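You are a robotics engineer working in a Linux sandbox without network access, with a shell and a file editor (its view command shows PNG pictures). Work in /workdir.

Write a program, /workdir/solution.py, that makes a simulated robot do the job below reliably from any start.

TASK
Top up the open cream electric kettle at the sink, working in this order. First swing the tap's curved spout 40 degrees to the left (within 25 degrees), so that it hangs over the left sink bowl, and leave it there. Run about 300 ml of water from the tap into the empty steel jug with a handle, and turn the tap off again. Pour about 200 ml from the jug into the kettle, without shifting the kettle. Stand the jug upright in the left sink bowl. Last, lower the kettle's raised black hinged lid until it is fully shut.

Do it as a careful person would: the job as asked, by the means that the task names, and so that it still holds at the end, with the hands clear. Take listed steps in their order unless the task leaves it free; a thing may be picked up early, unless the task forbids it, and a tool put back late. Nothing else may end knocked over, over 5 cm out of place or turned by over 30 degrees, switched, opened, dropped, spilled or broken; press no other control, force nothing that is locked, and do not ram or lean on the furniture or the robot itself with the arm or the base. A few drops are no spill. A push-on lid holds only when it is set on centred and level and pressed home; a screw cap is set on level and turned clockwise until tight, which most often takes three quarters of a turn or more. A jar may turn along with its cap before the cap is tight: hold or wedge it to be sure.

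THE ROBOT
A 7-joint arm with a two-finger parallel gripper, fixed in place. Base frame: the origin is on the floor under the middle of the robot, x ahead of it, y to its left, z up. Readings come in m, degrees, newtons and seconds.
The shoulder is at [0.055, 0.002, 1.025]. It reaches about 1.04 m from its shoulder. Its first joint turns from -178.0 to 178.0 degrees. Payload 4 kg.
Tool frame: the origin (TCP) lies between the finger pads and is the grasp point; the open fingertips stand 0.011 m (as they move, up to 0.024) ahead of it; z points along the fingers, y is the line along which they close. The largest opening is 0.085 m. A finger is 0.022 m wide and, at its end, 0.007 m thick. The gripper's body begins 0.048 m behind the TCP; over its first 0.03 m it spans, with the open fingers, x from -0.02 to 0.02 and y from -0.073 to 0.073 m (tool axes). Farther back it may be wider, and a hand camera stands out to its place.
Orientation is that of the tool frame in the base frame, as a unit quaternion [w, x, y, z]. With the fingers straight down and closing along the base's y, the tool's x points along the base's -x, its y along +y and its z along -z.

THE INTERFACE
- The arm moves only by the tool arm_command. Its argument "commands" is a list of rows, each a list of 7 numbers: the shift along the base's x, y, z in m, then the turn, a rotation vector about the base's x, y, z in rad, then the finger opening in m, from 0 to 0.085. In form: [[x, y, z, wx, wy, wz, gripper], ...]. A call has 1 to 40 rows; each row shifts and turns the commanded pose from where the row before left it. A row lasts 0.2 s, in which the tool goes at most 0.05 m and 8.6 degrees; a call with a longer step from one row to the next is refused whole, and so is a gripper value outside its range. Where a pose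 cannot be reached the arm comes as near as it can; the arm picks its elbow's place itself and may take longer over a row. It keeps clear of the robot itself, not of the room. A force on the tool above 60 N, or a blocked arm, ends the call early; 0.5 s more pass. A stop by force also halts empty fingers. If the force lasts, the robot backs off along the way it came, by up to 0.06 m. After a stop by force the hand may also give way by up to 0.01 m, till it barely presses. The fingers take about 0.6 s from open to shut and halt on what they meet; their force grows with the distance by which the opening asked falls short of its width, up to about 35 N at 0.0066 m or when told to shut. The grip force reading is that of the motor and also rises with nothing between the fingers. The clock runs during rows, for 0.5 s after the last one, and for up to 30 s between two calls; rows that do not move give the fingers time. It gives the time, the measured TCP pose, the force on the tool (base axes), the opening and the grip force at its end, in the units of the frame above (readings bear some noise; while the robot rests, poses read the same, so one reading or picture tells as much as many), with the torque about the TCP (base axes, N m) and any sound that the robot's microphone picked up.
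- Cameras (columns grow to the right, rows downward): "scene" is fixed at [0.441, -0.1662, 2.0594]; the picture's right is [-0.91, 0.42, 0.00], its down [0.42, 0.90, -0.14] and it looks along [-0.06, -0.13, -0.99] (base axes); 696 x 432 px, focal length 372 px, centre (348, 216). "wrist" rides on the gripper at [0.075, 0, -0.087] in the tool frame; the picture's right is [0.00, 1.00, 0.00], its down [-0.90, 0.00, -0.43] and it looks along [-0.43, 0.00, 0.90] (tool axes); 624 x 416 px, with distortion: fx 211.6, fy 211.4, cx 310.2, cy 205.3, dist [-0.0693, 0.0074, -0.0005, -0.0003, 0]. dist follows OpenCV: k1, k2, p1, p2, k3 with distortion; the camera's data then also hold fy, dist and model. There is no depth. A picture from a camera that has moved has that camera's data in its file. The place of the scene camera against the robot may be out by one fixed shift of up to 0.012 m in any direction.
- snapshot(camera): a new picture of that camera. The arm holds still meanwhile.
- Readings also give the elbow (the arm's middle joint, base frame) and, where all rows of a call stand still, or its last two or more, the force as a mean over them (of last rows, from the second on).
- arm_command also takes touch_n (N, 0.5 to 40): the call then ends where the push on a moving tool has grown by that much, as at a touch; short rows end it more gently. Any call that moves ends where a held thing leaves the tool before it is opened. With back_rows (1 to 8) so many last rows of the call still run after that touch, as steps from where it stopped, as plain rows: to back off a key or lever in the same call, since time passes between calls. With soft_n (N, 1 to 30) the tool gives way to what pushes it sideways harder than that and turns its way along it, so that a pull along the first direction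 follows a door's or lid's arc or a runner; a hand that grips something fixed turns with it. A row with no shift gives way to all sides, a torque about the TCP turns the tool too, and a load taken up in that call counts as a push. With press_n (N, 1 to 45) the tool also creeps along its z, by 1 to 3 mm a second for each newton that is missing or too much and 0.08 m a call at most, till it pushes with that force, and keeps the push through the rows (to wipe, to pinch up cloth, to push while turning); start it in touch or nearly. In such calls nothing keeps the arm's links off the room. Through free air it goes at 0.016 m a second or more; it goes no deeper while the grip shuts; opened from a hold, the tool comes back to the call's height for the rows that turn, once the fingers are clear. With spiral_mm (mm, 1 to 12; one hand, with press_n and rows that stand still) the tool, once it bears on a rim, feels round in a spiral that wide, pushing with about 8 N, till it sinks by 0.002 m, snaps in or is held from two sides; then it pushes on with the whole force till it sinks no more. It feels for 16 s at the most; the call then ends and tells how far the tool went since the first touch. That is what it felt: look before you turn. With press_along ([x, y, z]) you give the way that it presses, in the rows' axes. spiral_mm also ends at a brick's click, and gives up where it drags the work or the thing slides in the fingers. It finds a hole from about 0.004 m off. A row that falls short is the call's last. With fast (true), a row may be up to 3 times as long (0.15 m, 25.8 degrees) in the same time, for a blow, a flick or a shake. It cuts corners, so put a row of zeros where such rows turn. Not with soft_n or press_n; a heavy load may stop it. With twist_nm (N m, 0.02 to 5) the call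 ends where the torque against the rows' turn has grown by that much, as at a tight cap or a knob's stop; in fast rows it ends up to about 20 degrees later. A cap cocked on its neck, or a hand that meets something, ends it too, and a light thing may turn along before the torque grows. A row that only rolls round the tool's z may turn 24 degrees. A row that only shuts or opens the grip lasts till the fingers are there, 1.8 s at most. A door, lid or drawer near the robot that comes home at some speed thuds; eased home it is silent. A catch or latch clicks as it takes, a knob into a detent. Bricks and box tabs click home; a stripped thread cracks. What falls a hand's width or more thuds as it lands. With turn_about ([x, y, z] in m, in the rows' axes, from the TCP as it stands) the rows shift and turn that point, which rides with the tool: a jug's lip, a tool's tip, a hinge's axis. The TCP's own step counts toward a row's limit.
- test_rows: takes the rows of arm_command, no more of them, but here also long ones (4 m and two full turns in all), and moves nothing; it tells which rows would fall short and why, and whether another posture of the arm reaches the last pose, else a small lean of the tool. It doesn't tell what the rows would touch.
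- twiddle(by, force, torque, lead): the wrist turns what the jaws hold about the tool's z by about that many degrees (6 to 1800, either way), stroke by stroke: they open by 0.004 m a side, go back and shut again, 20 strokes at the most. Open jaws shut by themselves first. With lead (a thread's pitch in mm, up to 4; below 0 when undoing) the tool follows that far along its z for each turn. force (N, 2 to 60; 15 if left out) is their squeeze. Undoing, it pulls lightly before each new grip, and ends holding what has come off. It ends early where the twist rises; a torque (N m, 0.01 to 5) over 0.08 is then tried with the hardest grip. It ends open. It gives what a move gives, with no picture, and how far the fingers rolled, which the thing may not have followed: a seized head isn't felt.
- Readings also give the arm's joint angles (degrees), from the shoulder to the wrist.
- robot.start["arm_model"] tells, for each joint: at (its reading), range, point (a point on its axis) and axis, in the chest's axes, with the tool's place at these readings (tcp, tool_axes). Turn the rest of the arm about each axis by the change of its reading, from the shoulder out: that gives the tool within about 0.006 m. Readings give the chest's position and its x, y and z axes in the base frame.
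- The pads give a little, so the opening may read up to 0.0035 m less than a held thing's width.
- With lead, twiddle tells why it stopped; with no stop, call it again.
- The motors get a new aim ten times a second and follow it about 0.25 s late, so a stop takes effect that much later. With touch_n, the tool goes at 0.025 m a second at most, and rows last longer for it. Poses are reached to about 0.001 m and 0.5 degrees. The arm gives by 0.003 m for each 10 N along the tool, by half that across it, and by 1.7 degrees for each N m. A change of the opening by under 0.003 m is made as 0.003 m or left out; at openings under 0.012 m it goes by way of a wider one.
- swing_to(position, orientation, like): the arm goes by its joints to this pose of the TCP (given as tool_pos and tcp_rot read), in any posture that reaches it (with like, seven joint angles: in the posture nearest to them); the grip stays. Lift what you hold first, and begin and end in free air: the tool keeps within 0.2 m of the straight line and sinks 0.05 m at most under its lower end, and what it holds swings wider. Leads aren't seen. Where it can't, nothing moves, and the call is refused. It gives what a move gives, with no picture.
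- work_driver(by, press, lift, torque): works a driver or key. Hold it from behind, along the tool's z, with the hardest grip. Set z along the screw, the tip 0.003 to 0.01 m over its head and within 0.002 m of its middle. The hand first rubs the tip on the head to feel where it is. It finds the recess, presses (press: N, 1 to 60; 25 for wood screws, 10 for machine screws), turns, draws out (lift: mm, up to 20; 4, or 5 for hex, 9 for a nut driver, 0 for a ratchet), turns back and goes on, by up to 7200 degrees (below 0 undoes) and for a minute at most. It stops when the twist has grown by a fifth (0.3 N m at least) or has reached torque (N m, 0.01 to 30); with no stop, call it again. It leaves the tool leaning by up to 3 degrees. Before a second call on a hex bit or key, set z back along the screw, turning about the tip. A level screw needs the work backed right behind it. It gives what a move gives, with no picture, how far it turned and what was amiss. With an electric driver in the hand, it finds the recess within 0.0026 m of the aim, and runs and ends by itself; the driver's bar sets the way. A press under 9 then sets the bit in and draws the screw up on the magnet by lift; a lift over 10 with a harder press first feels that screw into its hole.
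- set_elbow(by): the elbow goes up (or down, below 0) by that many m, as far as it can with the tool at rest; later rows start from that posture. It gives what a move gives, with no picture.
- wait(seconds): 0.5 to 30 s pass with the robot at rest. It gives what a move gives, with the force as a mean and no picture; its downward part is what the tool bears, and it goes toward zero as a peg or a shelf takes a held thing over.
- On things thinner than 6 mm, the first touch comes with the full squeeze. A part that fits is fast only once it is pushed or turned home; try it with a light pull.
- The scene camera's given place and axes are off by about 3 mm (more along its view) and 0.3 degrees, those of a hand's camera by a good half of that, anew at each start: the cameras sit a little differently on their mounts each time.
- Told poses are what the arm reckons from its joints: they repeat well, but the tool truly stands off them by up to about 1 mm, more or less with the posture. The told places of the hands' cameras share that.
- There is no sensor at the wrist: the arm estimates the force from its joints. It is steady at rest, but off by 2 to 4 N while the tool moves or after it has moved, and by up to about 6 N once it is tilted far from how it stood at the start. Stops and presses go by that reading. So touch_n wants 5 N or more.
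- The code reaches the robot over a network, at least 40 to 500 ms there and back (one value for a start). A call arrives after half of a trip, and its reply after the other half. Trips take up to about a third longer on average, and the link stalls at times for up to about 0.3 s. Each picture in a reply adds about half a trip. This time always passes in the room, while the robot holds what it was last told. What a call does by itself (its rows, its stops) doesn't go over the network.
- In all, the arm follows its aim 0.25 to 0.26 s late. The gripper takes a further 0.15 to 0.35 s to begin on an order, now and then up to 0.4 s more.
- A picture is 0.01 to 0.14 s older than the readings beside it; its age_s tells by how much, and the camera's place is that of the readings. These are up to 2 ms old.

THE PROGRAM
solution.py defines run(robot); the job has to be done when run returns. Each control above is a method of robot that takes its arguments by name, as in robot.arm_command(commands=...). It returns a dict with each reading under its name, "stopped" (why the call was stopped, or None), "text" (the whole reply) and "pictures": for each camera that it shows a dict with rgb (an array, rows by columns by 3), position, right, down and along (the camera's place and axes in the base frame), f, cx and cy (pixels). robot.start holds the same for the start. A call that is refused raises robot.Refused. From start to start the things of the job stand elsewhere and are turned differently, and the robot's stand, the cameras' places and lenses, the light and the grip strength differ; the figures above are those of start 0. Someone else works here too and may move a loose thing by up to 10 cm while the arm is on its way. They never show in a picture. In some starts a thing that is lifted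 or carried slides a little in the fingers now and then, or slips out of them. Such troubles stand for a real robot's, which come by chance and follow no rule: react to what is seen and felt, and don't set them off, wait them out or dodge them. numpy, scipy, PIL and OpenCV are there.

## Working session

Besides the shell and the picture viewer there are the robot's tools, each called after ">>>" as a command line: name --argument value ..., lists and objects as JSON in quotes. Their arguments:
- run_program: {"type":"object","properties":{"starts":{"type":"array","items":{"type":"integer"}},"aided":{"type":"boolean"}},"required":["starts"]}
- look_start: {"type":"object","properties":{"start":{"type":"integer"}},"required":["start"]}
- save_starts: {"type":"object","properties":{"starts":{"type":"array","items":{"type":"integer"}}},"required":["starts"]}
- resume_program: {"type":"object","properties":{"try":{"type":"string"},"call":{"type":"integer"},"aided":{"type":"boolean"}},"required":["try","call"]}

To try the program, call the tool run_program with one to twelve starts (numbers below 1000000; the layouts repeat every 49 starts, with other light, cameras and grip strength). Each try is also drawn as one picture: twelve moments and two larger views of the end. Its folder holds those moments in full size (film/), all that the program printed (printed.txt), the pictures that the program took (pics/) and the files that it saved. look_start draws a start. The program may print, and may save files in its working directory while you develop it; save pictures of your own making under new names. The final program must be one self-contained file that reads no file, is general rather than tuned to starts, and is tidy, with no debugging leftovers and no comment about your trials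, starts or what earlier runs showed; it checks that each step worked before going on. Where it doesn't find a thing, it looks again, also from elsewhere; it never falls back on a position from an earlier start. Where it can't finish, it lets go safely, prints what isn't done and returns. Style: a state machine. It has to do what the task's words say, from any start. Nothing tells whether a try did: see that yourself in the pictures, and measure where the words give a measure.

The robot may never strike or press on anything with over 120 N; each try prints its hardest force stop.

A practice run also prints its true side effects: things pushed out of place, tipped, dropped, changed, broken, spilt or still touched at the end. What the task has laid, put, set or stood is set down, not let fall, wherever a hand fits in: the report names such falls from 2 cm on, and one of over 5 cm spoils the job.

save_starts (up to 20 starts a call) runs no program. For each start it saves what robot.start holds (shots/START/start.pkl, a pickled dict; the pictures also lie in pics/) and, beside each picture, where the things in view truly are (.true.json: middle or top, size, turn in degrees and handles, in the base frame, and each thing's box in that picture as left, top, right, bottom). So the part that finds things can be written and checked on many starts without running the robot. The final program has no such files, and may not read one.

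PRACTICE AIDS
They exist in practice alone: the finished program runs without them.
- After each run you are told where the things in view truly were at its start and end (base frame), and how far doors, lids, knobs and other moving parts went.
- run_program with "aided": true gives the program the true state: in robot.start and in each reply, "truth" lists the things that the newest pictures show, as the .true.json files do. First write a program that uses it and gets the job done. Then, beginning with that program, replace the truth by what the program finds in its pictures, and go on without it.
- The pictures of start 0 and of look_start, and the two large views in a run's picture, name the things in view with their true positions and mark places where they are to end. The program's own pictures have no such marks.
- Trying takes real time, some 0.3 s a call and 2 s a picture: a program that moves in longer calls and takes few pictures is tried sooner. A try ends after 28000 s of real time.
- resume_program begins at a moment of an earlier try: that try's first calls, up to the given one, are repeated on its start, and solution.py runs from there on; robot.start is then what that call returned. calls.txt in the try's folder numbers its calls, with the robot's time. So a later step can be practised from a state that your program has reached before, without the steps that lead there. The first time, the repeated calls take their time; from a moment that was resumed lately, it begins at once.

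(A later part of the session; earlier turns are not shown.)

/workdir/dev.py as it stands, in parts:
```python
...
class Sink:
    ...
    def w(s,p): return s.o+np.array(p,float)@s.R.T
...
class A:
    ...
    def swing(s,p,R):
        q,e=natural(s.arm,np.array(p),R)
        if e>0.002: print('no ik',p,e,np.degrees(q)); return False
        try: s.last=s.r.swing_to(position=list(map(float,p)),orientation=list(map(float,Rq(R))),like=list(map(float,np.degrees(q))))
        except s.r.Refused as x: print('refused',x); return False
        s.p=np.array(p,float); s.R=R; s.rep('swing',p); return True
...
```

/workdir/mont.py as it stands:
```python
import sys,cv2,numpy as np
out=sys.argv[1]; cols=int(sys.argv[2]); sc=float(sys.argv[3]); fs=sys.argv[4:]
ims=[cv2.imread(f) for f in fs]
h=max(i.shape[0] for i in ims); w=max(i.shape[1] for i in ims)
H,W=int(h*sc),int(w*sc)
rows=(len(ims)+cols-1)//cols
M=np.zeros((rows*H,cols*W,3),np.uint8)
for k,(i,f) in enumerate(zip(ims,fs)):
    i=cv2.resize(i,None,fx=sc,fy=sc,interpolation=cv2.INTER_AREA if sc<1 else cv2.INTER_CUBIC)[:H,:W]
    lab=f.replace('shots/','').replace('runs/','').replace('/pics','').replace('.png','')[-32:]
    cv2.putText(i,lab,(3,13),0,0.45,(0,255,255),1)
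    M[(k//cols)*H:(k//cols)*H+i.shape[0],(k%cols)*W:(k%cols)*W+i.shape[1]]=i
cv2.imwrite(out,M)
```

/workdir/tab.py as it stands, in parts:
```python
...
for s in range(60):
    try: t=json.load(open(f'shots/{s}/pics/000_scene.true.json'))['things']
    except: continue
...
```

>>> run_program --starts '[0]' --aided true

```text
start 0: the program ran to its end; ended at 85 s after 32 calls; force stops 0; side effects: none; picture: runs/006_start0/film.png
truly, at the start (base frame, m): tap spout middle [0.46, -0.584, 1.193], turned to 0.0 degrees (shut 0.0, open 75.0); steel jug middle [0.719, -0.064, 0.96], turned 112.0 degrees; kettle middle [0.166, -0.696, 0.743], turned -89.0 degrees; left sink bowl top [0.474, -0.311, 0.645], turned -135.0 degrees; kettle lid middle [0.166, -0.718, 0.901], turned to 81.8 degrees (shut 0.0, open 82.0)
truly, at the end (base frame, m): tap spout middle [0.46, -0.584, 1.193], turned to 0.0 degrees (shut 0.0, open 75.0); steel jug middle [0.747, -0.029, 0.96], turned 177.0 degrees; kettle middle [0.166, -0.696, 0.743], turned -89.0 degrees; left sink bowl top [0.474, -0.311, 0.645], turned -135.0 degrees; kettle lid middle [0.166, -0.718, 0.901], turned to 81.8 degrees (shut 0.0, open 82.0); tap lever middle [0.476, -0.641, 0.967], turned to 0.0 degrees (shut 0.0, open 50.0); spray head middle [0.381, -0.482, 1.056], turned to 10.0 degrees (shut 0.0, open 30.0); washing-up liquid bottle middle [0.443, -0.812, 1.01], turned -129.0 degrees; bottle cap middle [0.443, -0.812, 1.13], turned -129.0 degrees; steel tongs middle [0.772, -0.407, 1.055], turned -129.0 degrees
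truly, parts that move: tap spout turns from 0 (shut) to 75 (open) degrees: 0 at the start, 0 to 0 on the way, 0 at the end; kettle lid turns from 0 (shut) to 82 (open) degrees: 81.8 at the start, 81.8 to 81.8 on the way, 81.8 at the end; teal tongs arm turns from -3 (shut) to 4 (open) degrees: -3 at the start, -3 to -3 on the way, -3 at the end; tongs arm turns from 0 (shut) to 20 (open) degrees: -0 at the start, -0 to -0 on the way, -0 at the end; spray head turns from 0 (shut) to 30 (open) degrees: 10 at the start, 10 to 10 on the way, 10 at the end; tap lever turns from 0 (shut) to 50 (open) degrees: 0 at the start, 0 to 0 on the way, 0 at the end; kettle switch turns from 0 (shut) to 14 (open) degrees: 0 at the start, 0 to 0 on the way, 0 at the end
22.8, 21.5, 6.3, 70.8, 37.0, 69.8, -70.0] []
taken dict_keys(['stopped', 'text', 'taken', 'truth', 'pictures'])
swing [ 0.698 -0.043  1.099] err [ 0.0001 -0.0004 -0.    ] None t 9.0 F [-0.4, -1.4, 1.2] T [0.11, 0.14, 0.34] gap 0.0853 0.0 q [7.4, 33.2, 4.5, 56.4, 17.1, 73.8, -51.2] []
swing [0.65  0.005 0.991] err [-0.0002  0.0002 -0.0003] None t 17.5 F [1.1, -1.4, 1.0] T [0.19, 0.09, 0.51] gap 0.0853 0.0 q [29.8, 44.4, -0.8, 109.3, -80.9, -75.1, 26.5] []
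swing [ 0.613 -0.067  1.005] err [ 0.0003 -0.0002  0.0006] None t 23.0 F [-0.3, -1.0, 0.7] T [0.14, 0.03, 0.39] gap 0.0853 0.0 q [-12.4, 29.4, -2.0, 141.1, 7.0, -66.3, -30.0] []
swing [ 0.408 -0.285  1.176] err [-0.      0.0003  0.0004] None t 28.7 F [0.3, -1.4, 0.4] T [0.04, 0.12, 0.27] gap 0.0853 0.0 q [2.9, 8.3, 0.6, 132.5, -81.3, -77.7, 62.7] []
refused it found no way there; nothing moved
swing [ 0.496 -0.467  1.017] err [-0.0002 -0.0003 -0.0008] None t 31.6 F [0.4, -1.2, -0.1] T [-0.13, 0.18, 0.28] gap 0.0853 0.1 q [-21.0, 47.9, 2.6, 112.2, -60.1, -79.1, 46.8] []
swing [ 0.439 -0.279  1.088] err [0.0004 0.0001 0.0002] None t 39.0 F [0.1, -1.2, 1.0] T [0.13, 0.14, 0.27] gap 0.0853 0.1 q [-26.0, 2.9, 7.2, 102.9, 7.2, 46.3, -15.7] []
swing [ 0.303 -0.44   1.133] err [-0.0005  0.0002  0.0005] None t 48.5 F [-0.1, -2.1, 0.5] T [0.19, 0.02, 0.69] gap 0.0853 0.1 q [-132.4, 74.0, -98.1, 144.4, 175.1, 58.3, -102.9] []
[-0.2227 -0.2779  0.841 ]
swing [ 0.096 -0.626  1.076] err [ 0.0002 -0.0002  0.0003] None t 61.2 F [-0.1, 0.5, 1.4] T [0.06, 0.11, 0.32] gap 0.0853 0.0 q [-107.5, 27.6, -7.5, 79.4, -38.1, 54.4, 74.3] []
swing [ 0.145 -0.675  0.98 ] err [ 0.0002 -0.0001 -0.0002] None t 63.5 F [-0.9, -0.1, 2.0] T [-0.01, 0.02, 0.25] gap 0.0853 0.0 q [-93.7, 41.3, -5.2, 64.1, -17.3, 57.3, 52.2] []
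swing [ 0.11  -0.598  0.936] err [ 0.0002 -0.0002  0.    ] None t 69.9 F [-1.1, -0.3, 0.7] T [0.1, 0.01, 0.51] gap 0.0853 0.1 q [-105.5, 36.7, -0.2, 119.2, 61.5, -49.1, -14.6] []
swing [ 0.193 -0.592  0.941] err [ 0.0006 -0.      0.0001] None t 76.2 F [-0.2, -1.4, 0.5] T [-0.09, 0.08, 0.39] gap 0.0853 0.0 q [-59.1, 31.4, 8.1, 121.4, -41.9, -33.1, 50.1] []
swing [ 0.312 -0.608  1.028] err [-0.0006  0.     -0.    ] None t 83.1 F [-1.6, -1.1, 1.0] T [0.17, 0.1, 0.71] gap 0.0853 0.1 q [-95.2, 49.8, -1.6, 97.2, 75.8, -78.5, -52.3] []
swing [ 0.407 -0.629  0.981] err [ 0.0001 -0.0005 -0.0004] None t 84.9 F [0.1, -1.5, 0.3] T [-0.02, -0.1, 0.63] gap 0.0853 0.1 q [-81.4, 58.0, 3.3, 91.5, 62.9, -78.6, -49.6] []
167.99621772766113
```

```bash
cd /workdir; ls runs/006_start0/pics/*.png | xargs -n1 basename | tr '\n' ' '; cd runs/006_start0/pics; W=$(ls 0*_wrist.png | tail -n +2); cd /workdir; python3 mont.py v/m1.png 2 1.4 $(for f in $(echo $W | cut -d' ' -f1-4); do echo runs/006_start0/pics/$f; done);  python3 mont.py v/m2.png 2 1.4 $(for f in $(echo $W | cut -d' ' -f5-8); do echo runs/006_start0/pics/$f; done);  python3 mont.py v/m3.png 2 1.4 $(for f in $(echo $W | cut -d' ' -f9-14); do echo runs/006_start0/pics/$f; done)
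```

```text
000_scene.png 000_wrist.png 003_wrist.png 004_scene.png 006_wrist.png 009_wrist.png 012_wrist.png 015_wrist.png 018_wrist.png 021_wrist.png 024_wrist.png 025_scene.png 028_wrist.png 030_wrist.png 033_wrist.png 036_wrist.png 039_wrist.png 041_wrist.png 042_scene.png 
```

View /workdir/v/m1.png

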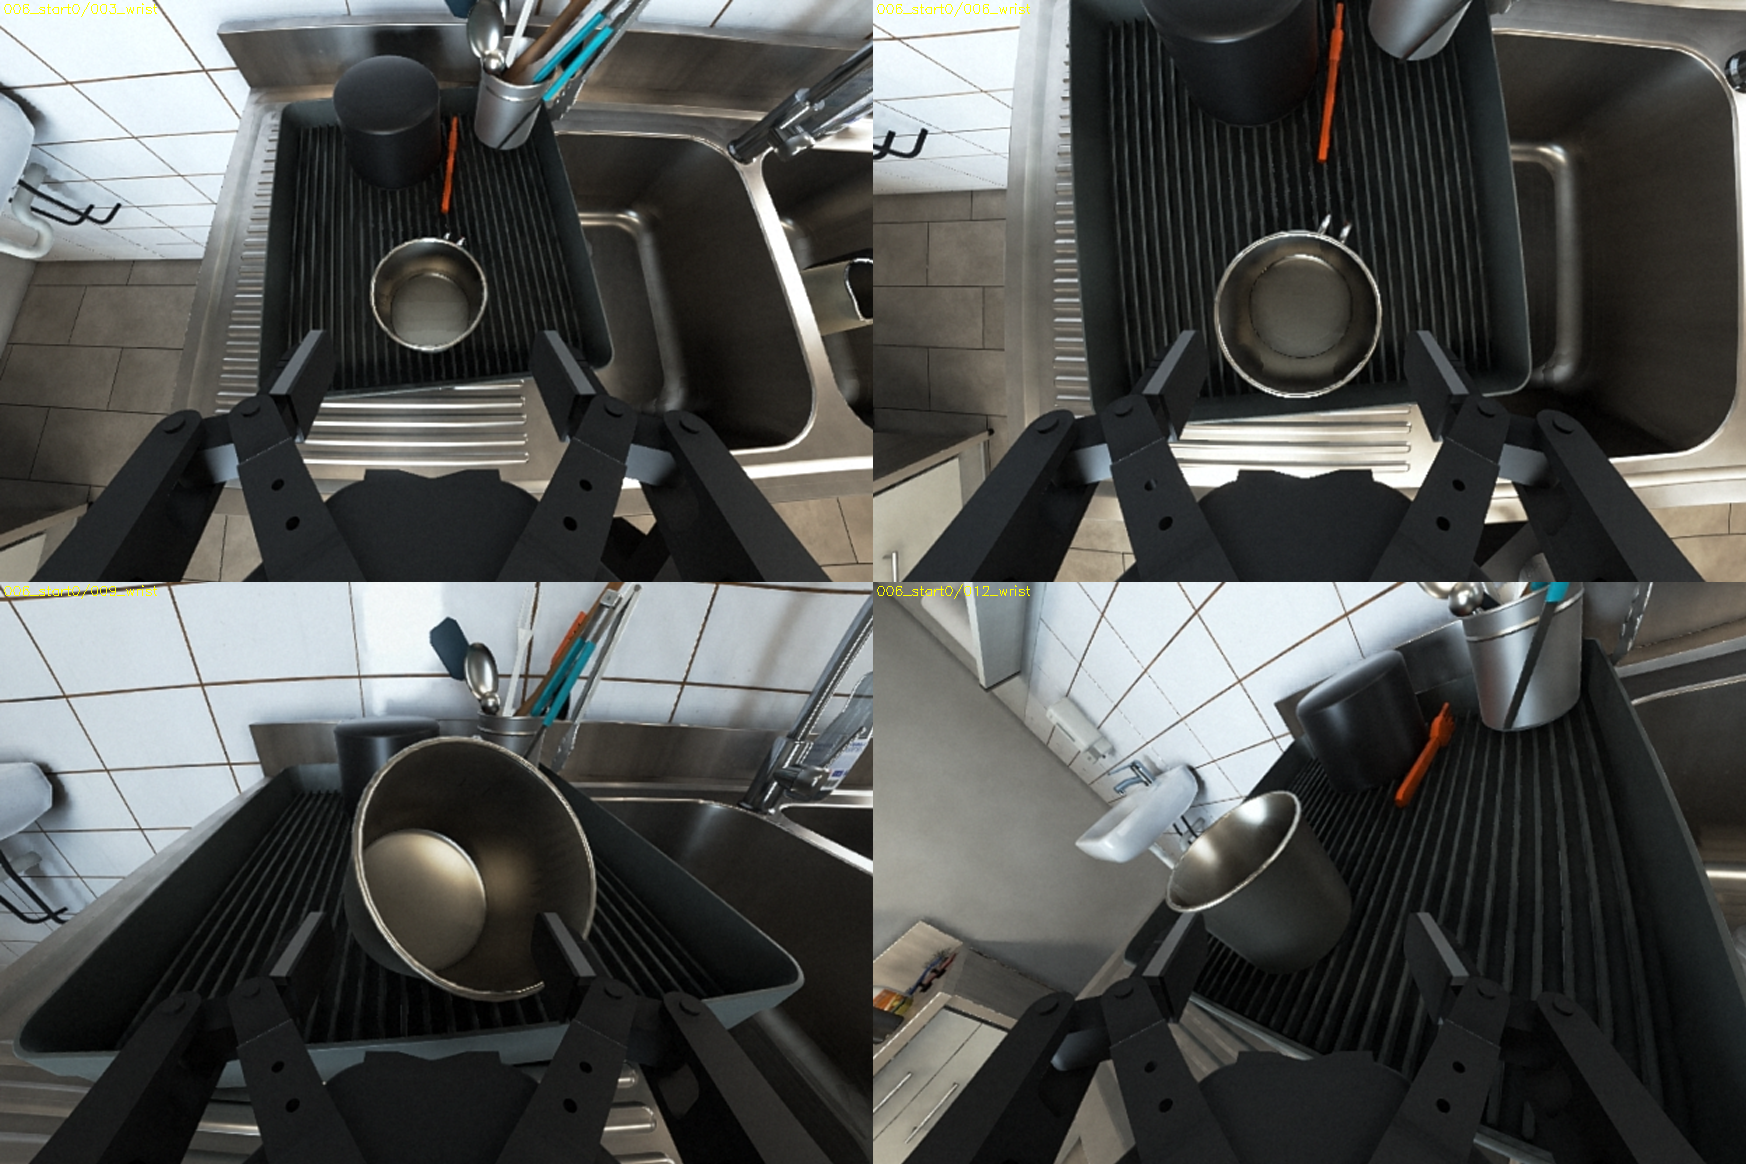

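View /workdir/v/m2.png

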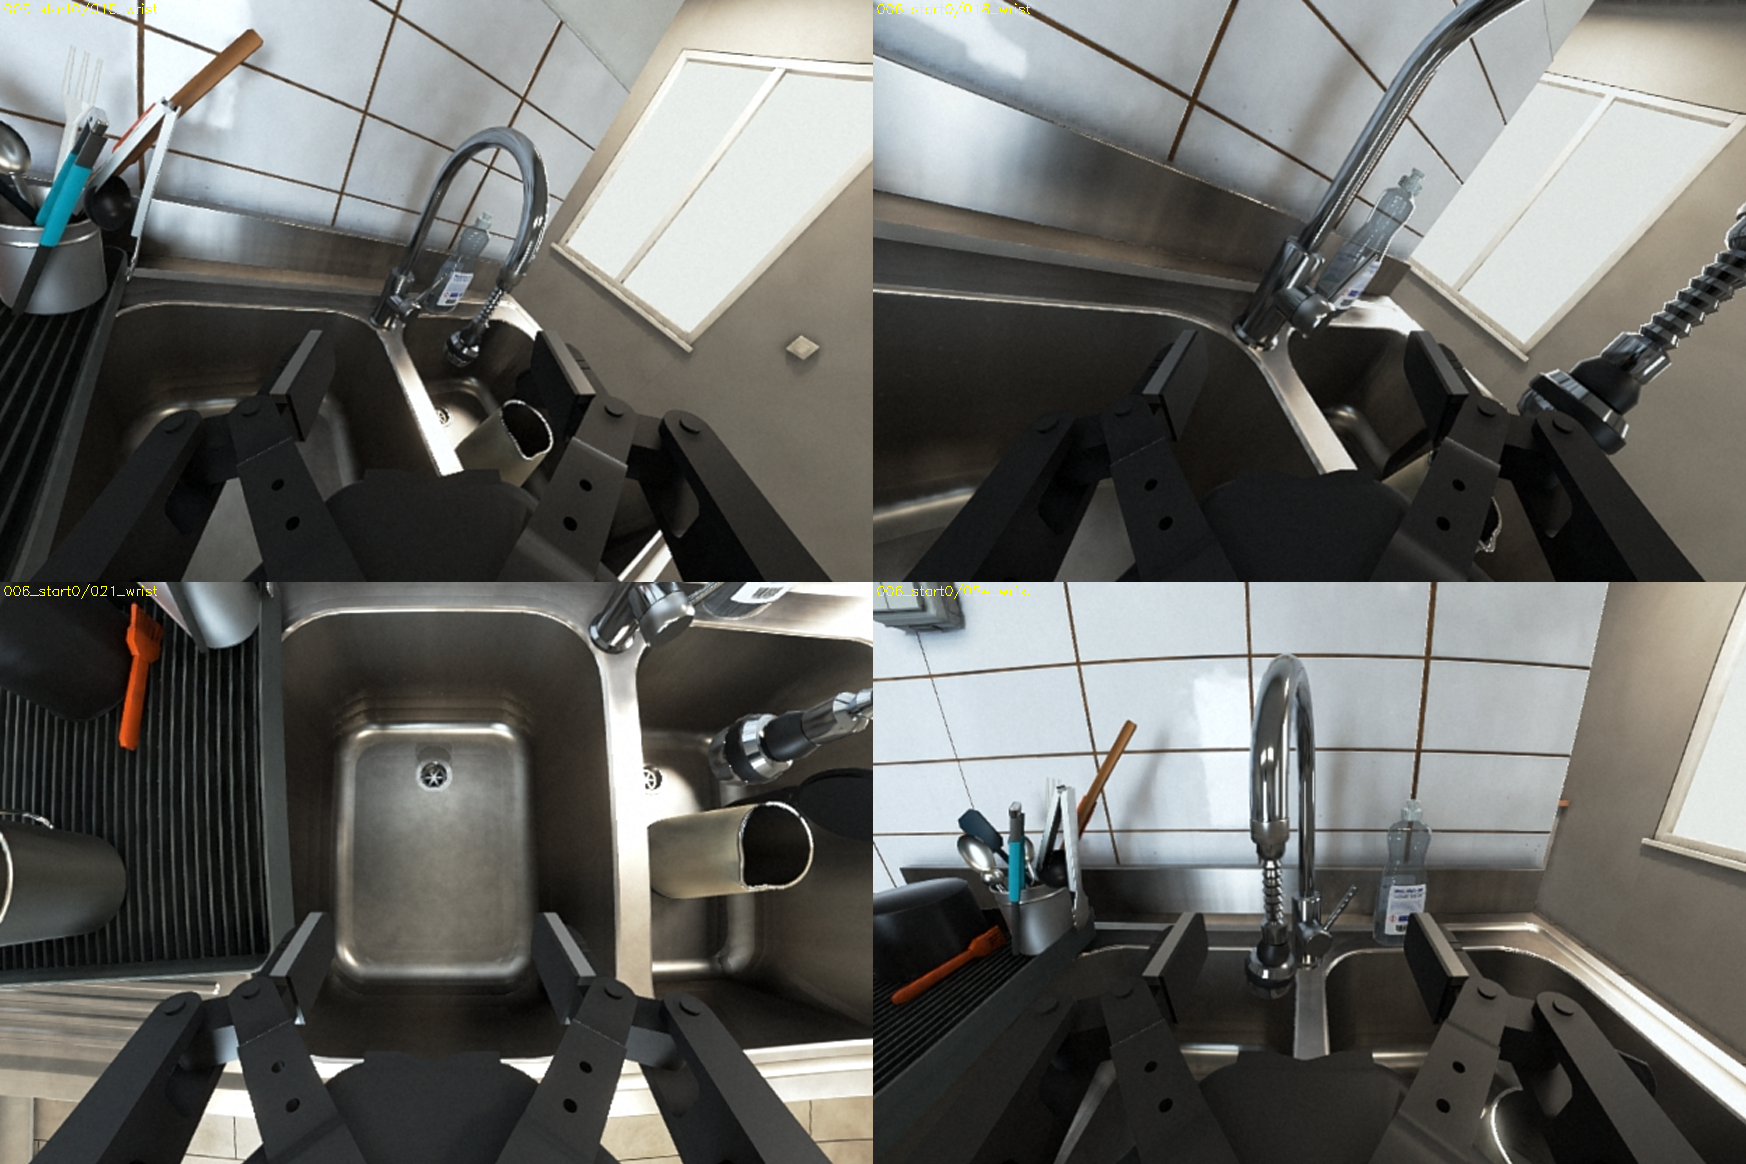

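View /workdir/v/m3.png

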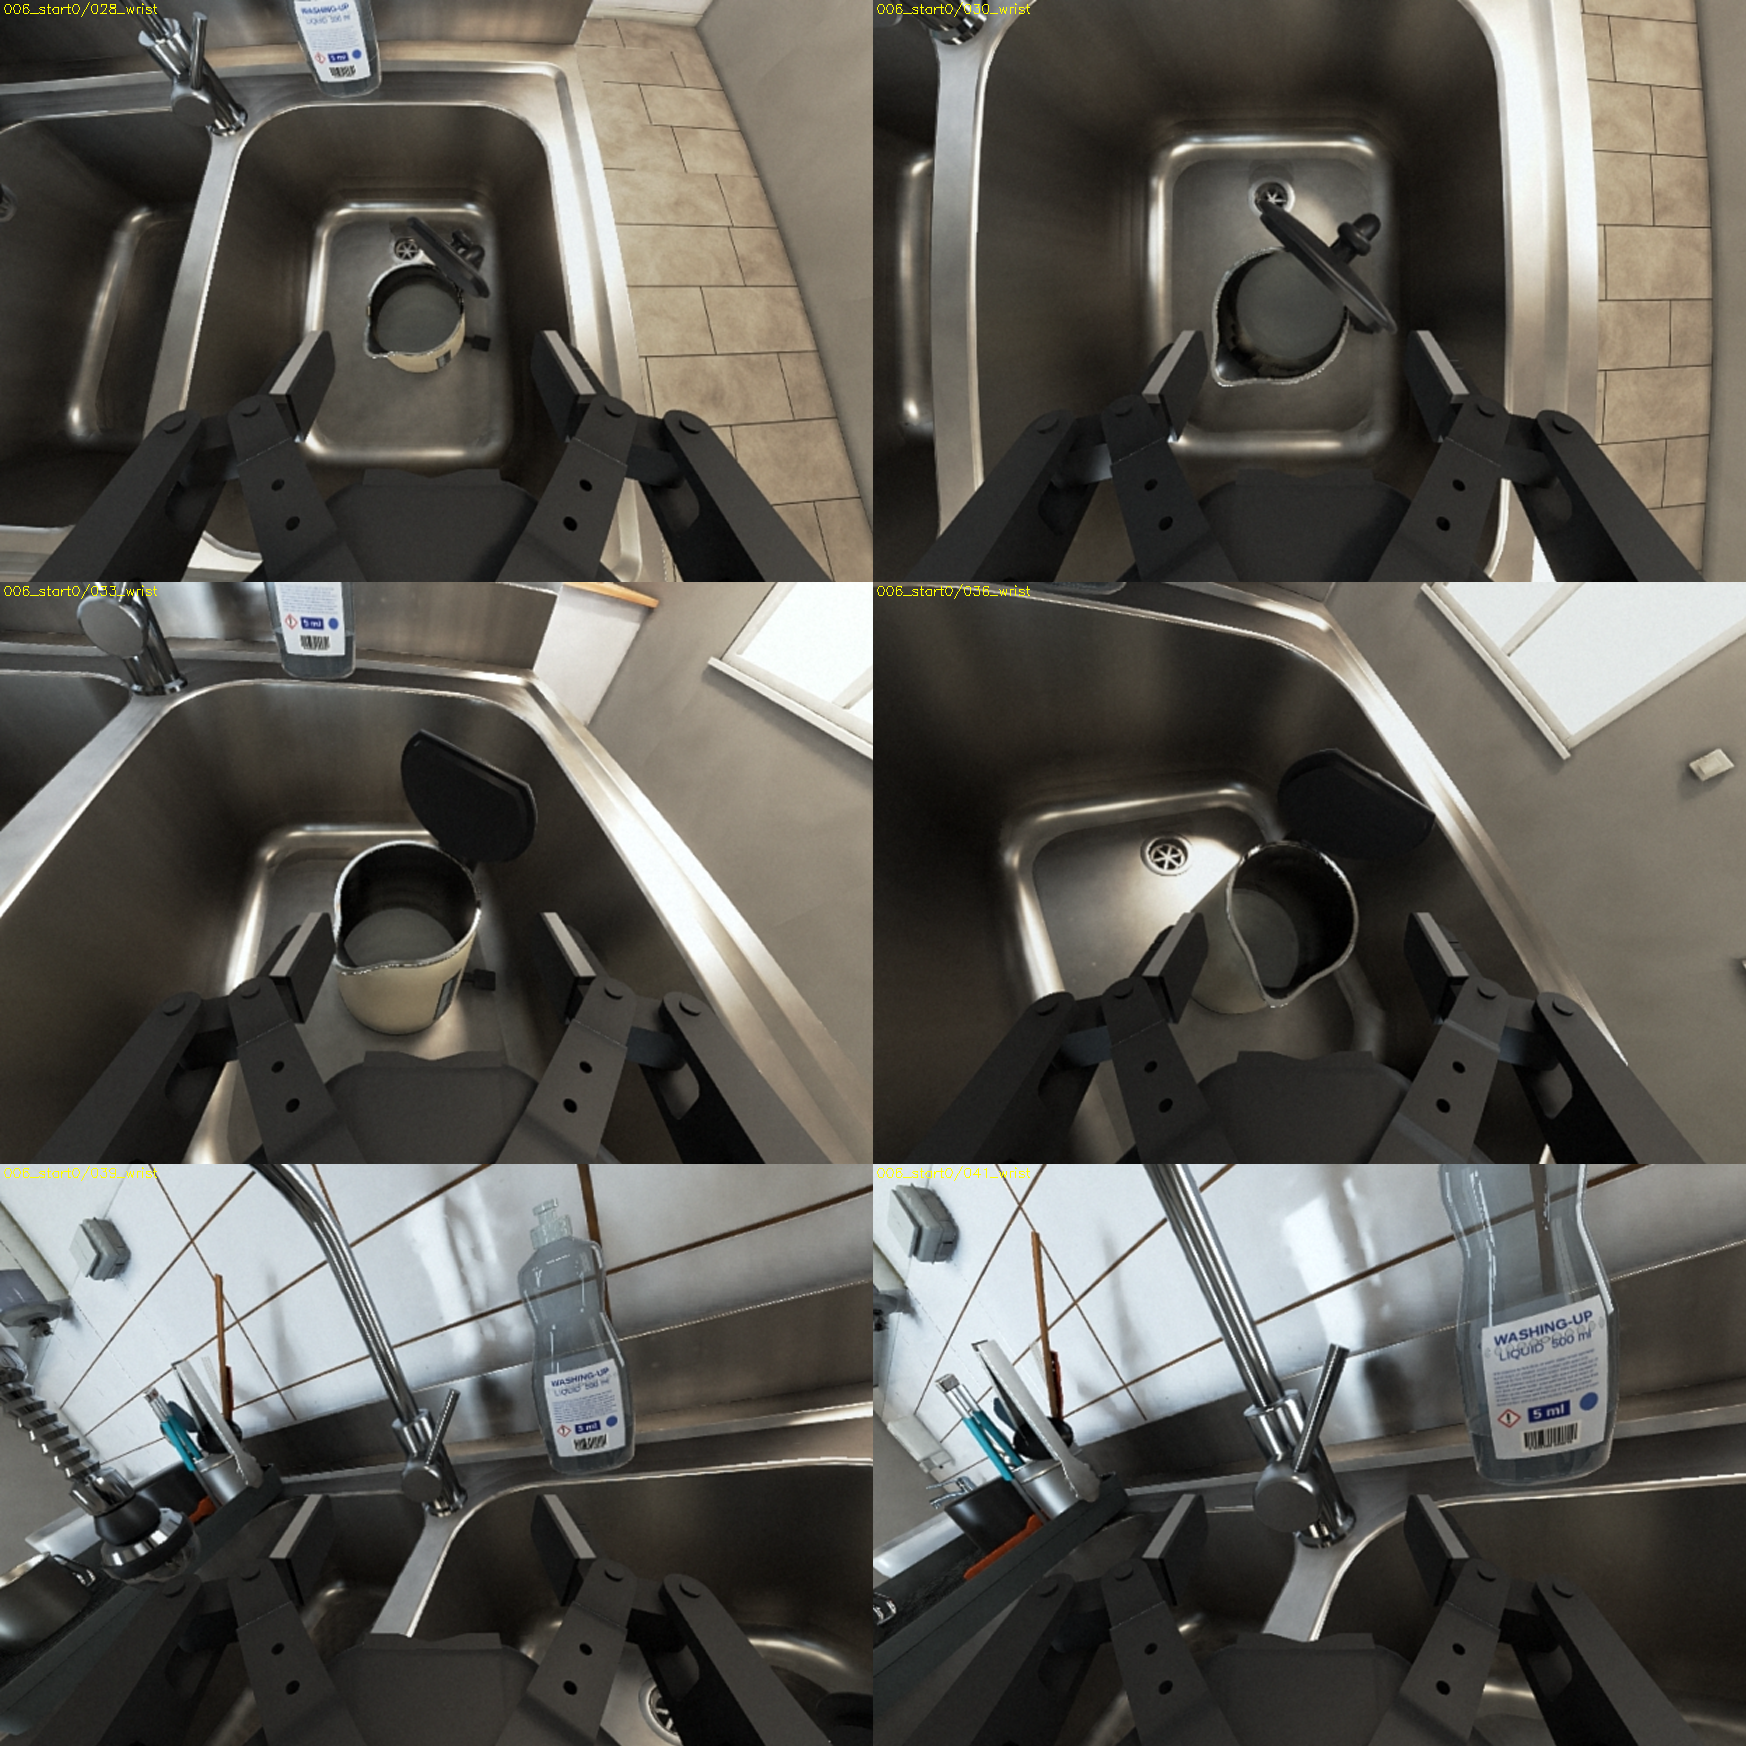

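```bash
cd /workdir; cat > cam.py <<'E'
import numpy as np, json, cv2, pickle, glob
from dev import *
def load(path):
    d=json.load(open(path.replace('.png','.json')))
    d={k:(np.array(v) if isinstance(v,list) else v) for k,v in d.items()}
    d['rgb']=cv2.imread(path)[:,:,::-1].copy(); return d
def proj(c,P):
    P=np.asarray(P,float)-c['position']
    z=P@c['along']; x=P@c['right']/z; y=P@c['down']/z
    if 'dist' in c:
        k1,k2,p1,p2,k3=c['dist']; r2=x*x+y*y; f=1+k1*r2+k2*r2**2+k3*r2**3
        x,y=x*f+2*p1*x*y+p2*(r2+2*x*x),y*f+p1*(r2+2*y*y)+2*p2*x*y
    return np.stack([c['f']*x+c['cx'],c.get('fy',c['f'])*y+c['cy']],-1)
def ray(c,uv):
    uv=np.array(uv,float).reshape(-1,1,2)
    K=np.array([[c['f'],0,c['cx']],[0,c.get('fy',c['f']),c['cy']],[0,0,1]])
    n=cv2.undistortPointsIter(uv,K,np.array(c.get('dist',np.zeros(5)),float),None,None,(3,50,1e-8)).reshape(-1,2)
    d=n[:,:1]*c['right']+n[:,1:]*c['down']+c['along']
    return d/np.linalg.norm(d,axis=1)[:,None]
def tri(obs):
    A=np.zeros((3,3));b=np.zeros(3)
    for c,uv in obs:
        d=ray(c,uv)[0]; M=np.eye(3)-np.outer(d,d); A+=M; b+=M@c['position']
    p=np.linalg.solve(A,b); return p,[np.round(proj(c,p)-uv,1) for c,uv in obs]
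def rect(c,P):
    uv=proj(c,P).astype(np.float32); 
    im=cv2.remap(c['rgb'],uv[...,0],uv[...,1],cv2.INTER_CUBIC)
    im[((P-c['position'])@c['along'])<0.01]=0
    return im
def truth(s): return json.load(open(f'shots/{s}/pics/000_scene.true.json'))['things']
def grid(im,x0,y0,res,step=0.05,sx=1,sy=1):
    # column j = x0+sx*j*res ; row i = y0+sy*i*res
    im=np.ascontiguousarray(im); H,W=im.shape[:2]; o=im.copy()
    for k in range(-60,60):
        v=k*step; j=int(round((v-x0)/res*sx)); i=int(round((v-y0)/res*sy))
        if 0<=j<W: cv2.line(o,(j,0),(j,H),(0,255,0),1); cv2.putText(im,'%.2f'%v,(j+2,12),0,0.4,(255,255,0),1); cv2.putText(o,'%.2f'%v,(j+2,12),0,0.4,(255,255,0),1)
        if 0<=i<H: cv2.line(o,(0,i),(W,i),(0,255,0),1); cv2.putText(im,'%.2f'%v,(2,i-2),0,0.4,(255,255,0),1); cv2.putText(o,'%.2f'%v,(2,i-2),0,0.4,(255,255,0),1)
    return cv2.addWeighted(im,0.75,o,0.25,0)
def save(n,im): cv2.imwrite('v/'+n+'.png',np.ascontiguousarray(im[:,:,::-1]))
E
cat > t1.py <<'E'
from cam import *
res=0.001
ys=0.95-np.arange(1500)*res; xs=0.2-np.arange(820)*res
Y,X=np.meshgrid(ys,xs); L=np.stack([X,Y,np.full_like(X,0.893)],-1)
ims=[]
for s in range(0,60):
    c=load(f'shots/{s}/pics/000_scene.png'); S=Sink(truth(s))
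    im=rect(c,S.w(L)).astype(np.float32); im[im.sum(-1)==0]=np.nan; ims.append(im.astype(np.float16))
m=np.zeros(ims[0].shape,np.float32)
for i in range(0,820,100): m[i:i+100]=np.nanmedian(np.array([x[i:i+100] for x in ims],np.float32),0)
m=np.nan_to_num(m).astype(np.uint8); save('med',m)
save('m1',grid(m,0.95,0.2,res,sx=-1,sy=-1))
E
python3 t1.py 2>&1 | tail -3
```

```text
(no output)
```

View /workdir/v/m1.png

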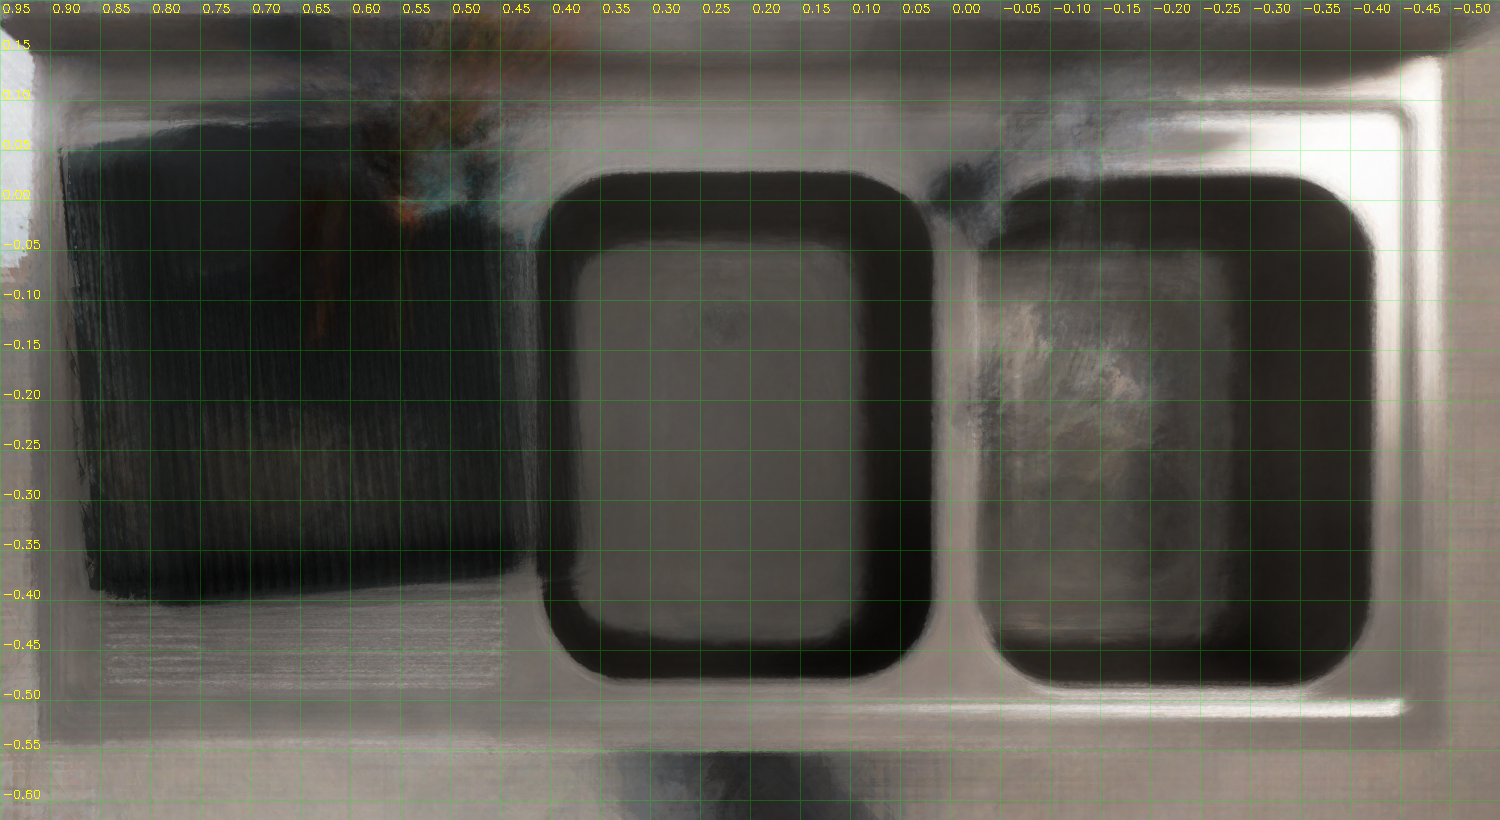

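```bash
cd /workdir; cat > t1.py <<'E'
from cam import *
S=Sink(truth(0)); D='runs/006_start0/pics/%03d_wrist.png'
res=0.0006
# spout plane
a=np.radians(174.3); u=np.array([np.cos(a),np.sin(a),0])
rs=-0.05+np.arange(560)*res; zs=1.34-np.arange(800)*res
Rr,Z=np.meshgrid(rs,zs); L=Rr[...,None]*u+Z[...,None]*[0,0,1]
o=[grid(rect(load(D%k),S.w(L)),-0.05,1.34,res,sy=-1) for k in (15,18,39)]
save('m1',np.hstack(o))
# lever plane
ax=np.array([0.94,0.33,0]); ax/=np.linalg.norm(ax); v=np.cross(ax,[0,0,1]); piv=np.array([-0.033,-0.010,0.959])
res=0.0003
rs=-0.05+np.arange(520)*res; zs=1.06-np.arange(560)*res
Rr,Z=np.meshgrid(rs,zs); L=piv*[1,1,0]+Rr[...,None]*v+Z[...,None]*[0,0,1]
o=[grid(rect(load(D%k),S.w(L)),-0.05,1.06,res,step=0.02,sy=-1) for k in (18,39,41)]
save('m2',np.hstack(o))
E
python3 t1.py; python3 mont.py v/m3.png 1 1 v/m1.png v/m2.png
```

```text
(no output)
```

View /workdir/v/m3.png

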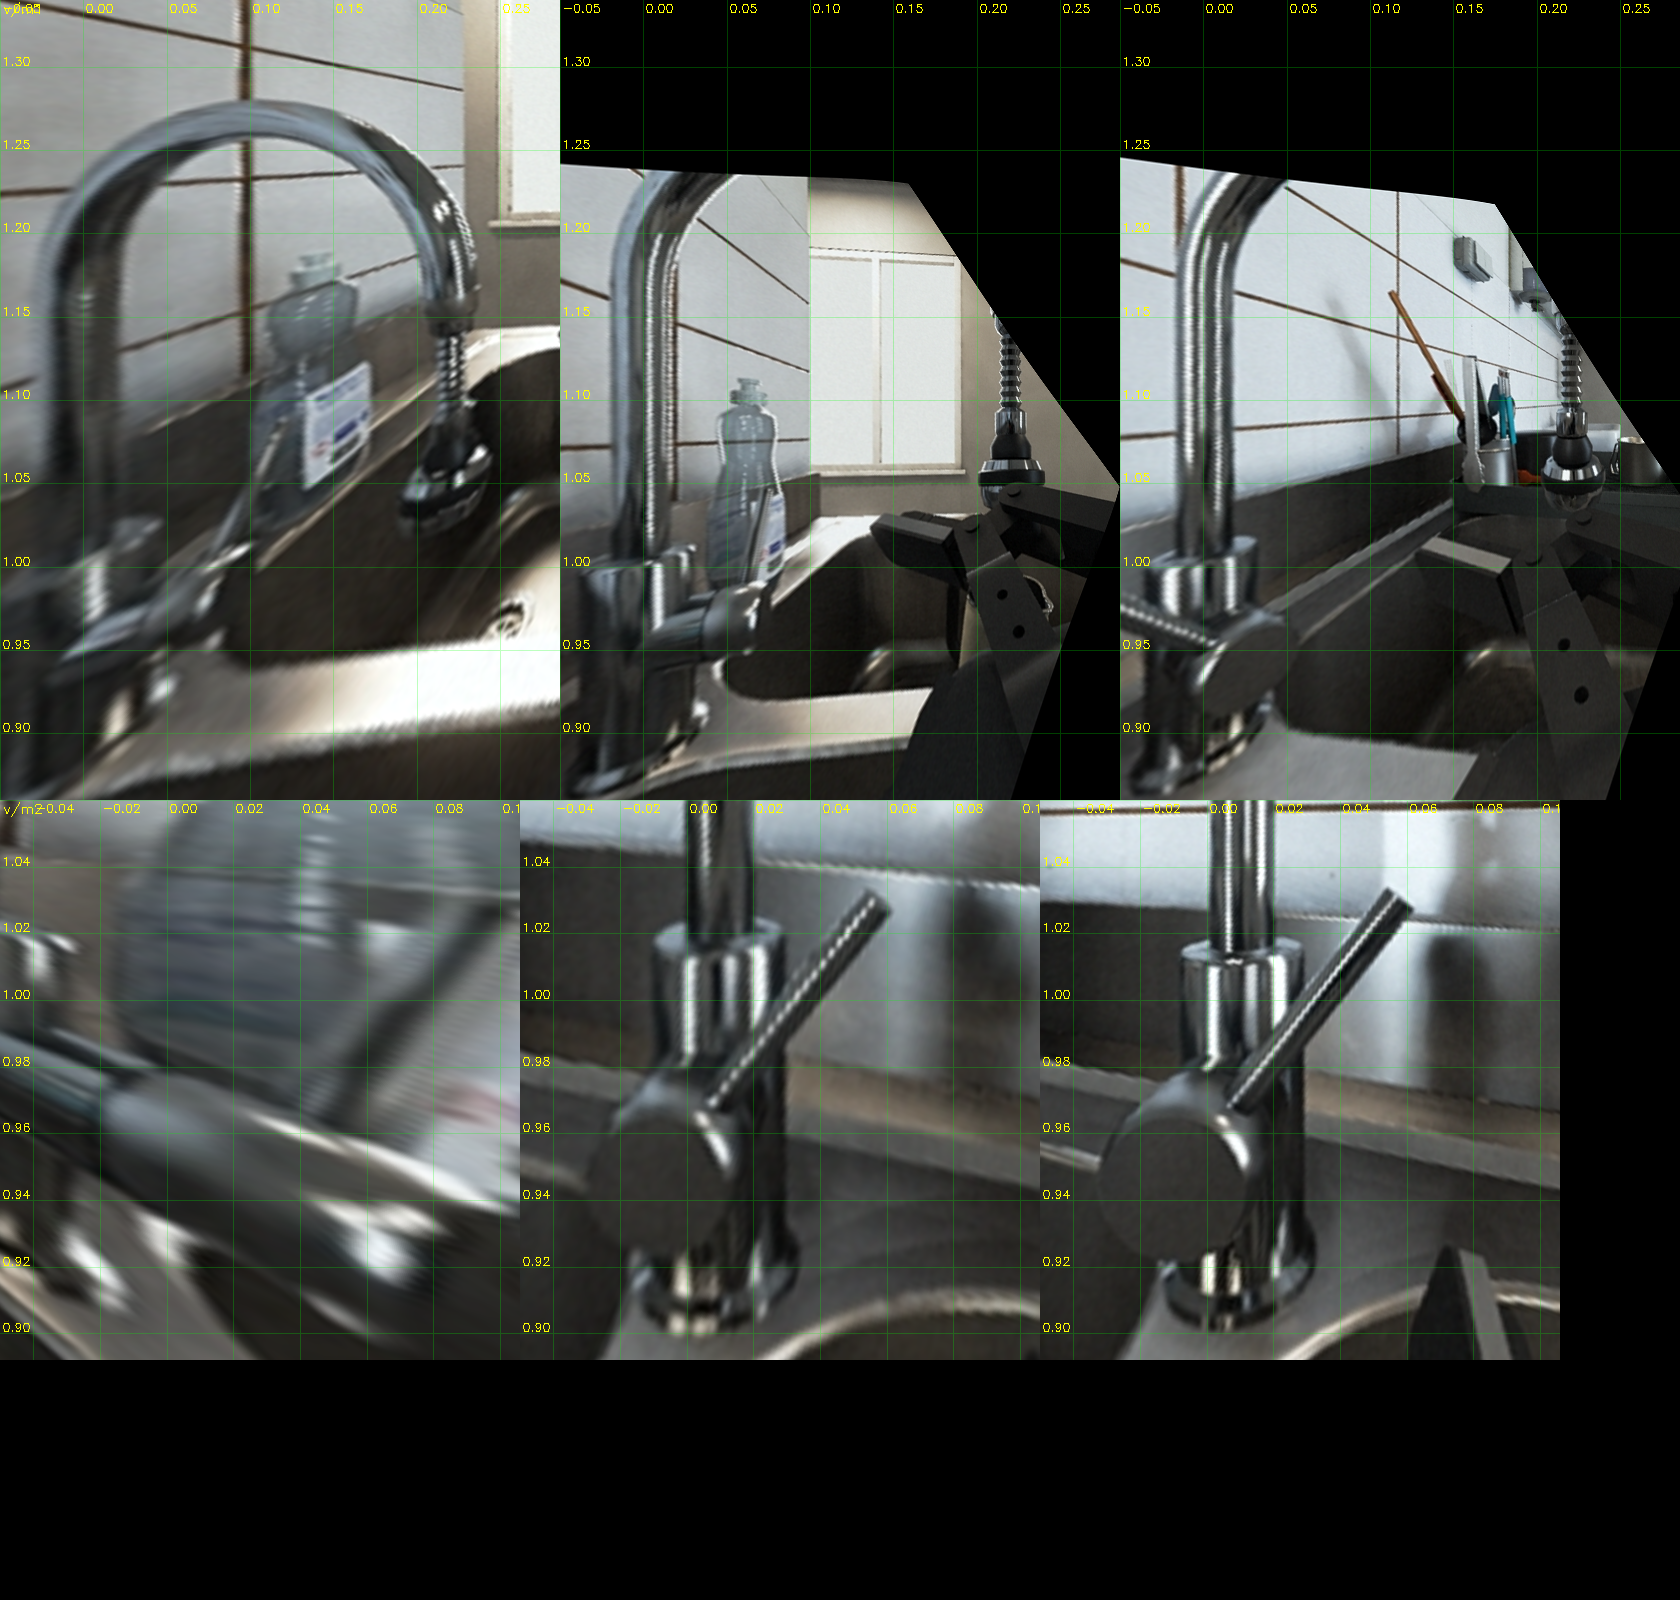

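```bash
cd /workdir; cat > t1.py <<'E'
from cam import *
S=Sink(truth(0)); D='runs/006_start0/pics/%03d_wrist.png'
res=0.0005
yaw=np.radians(-89.4); u=np.array([np.cos(yaw),np.sin(yaw),0]); v=np.array([-u[1],u[0],0]); o=np.array([0.166,-0.696,0])
us=-0.13+np.arange(440)*res; vs=0.09-np.arange(360)*res
U,V=np.meshgrid(us,vs); L=o+U[...,None]*u+V[...,None]*v+[0,0,0.841]
a=[grid(rect(load(D%k),L),-0.13,0.09,res,step=0.02,sy=-1) for k in (28,30,33,36)]
# lid plane
an=np.radians(81.8); e=-np.cos(an)*u+np.sin(an)*np.array([0,0,1]); piv=o+0.030*u+[0,0,0.844]
us=-0.11+np.arange(440)*res; vs=0.15-np.arange(360)*res
U,V=np.meshgrid(us,vs); L=piv+U[...,None]*v+V[...,None]*e
b=[grid(rect(load(D%k),L),-0.11,0.15,res,step=0.02,sy=-1) for k in (28,30,33,36)]
yaw=np.radians(112); u=np.array([np.cos(yaw),np.sin(yaw),0]); v=np.array([-u[1],u[0],0]); o=np.array([0.719,-0.064,0])
us=-0.11+np.arange(440)*res; vs=0.09-np.arange(360)*res
U,V=np.meshgrid(us,vs); L=o+U[...,None]*u+V[...,None]*v
c=[grid(rect(load(D%k),L+[0,0,z]),-0.11,0.09,res,step=0.02,sy=-1) for k,z in ((3,1.009),(6,1.009),(3,0.912),(6,0.912))]
save('m1',np.vstack([np.hstack(a),np.hstack(b),np.hstack(c)]))
E
python3 t1.py
```

```text
(no output)
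```

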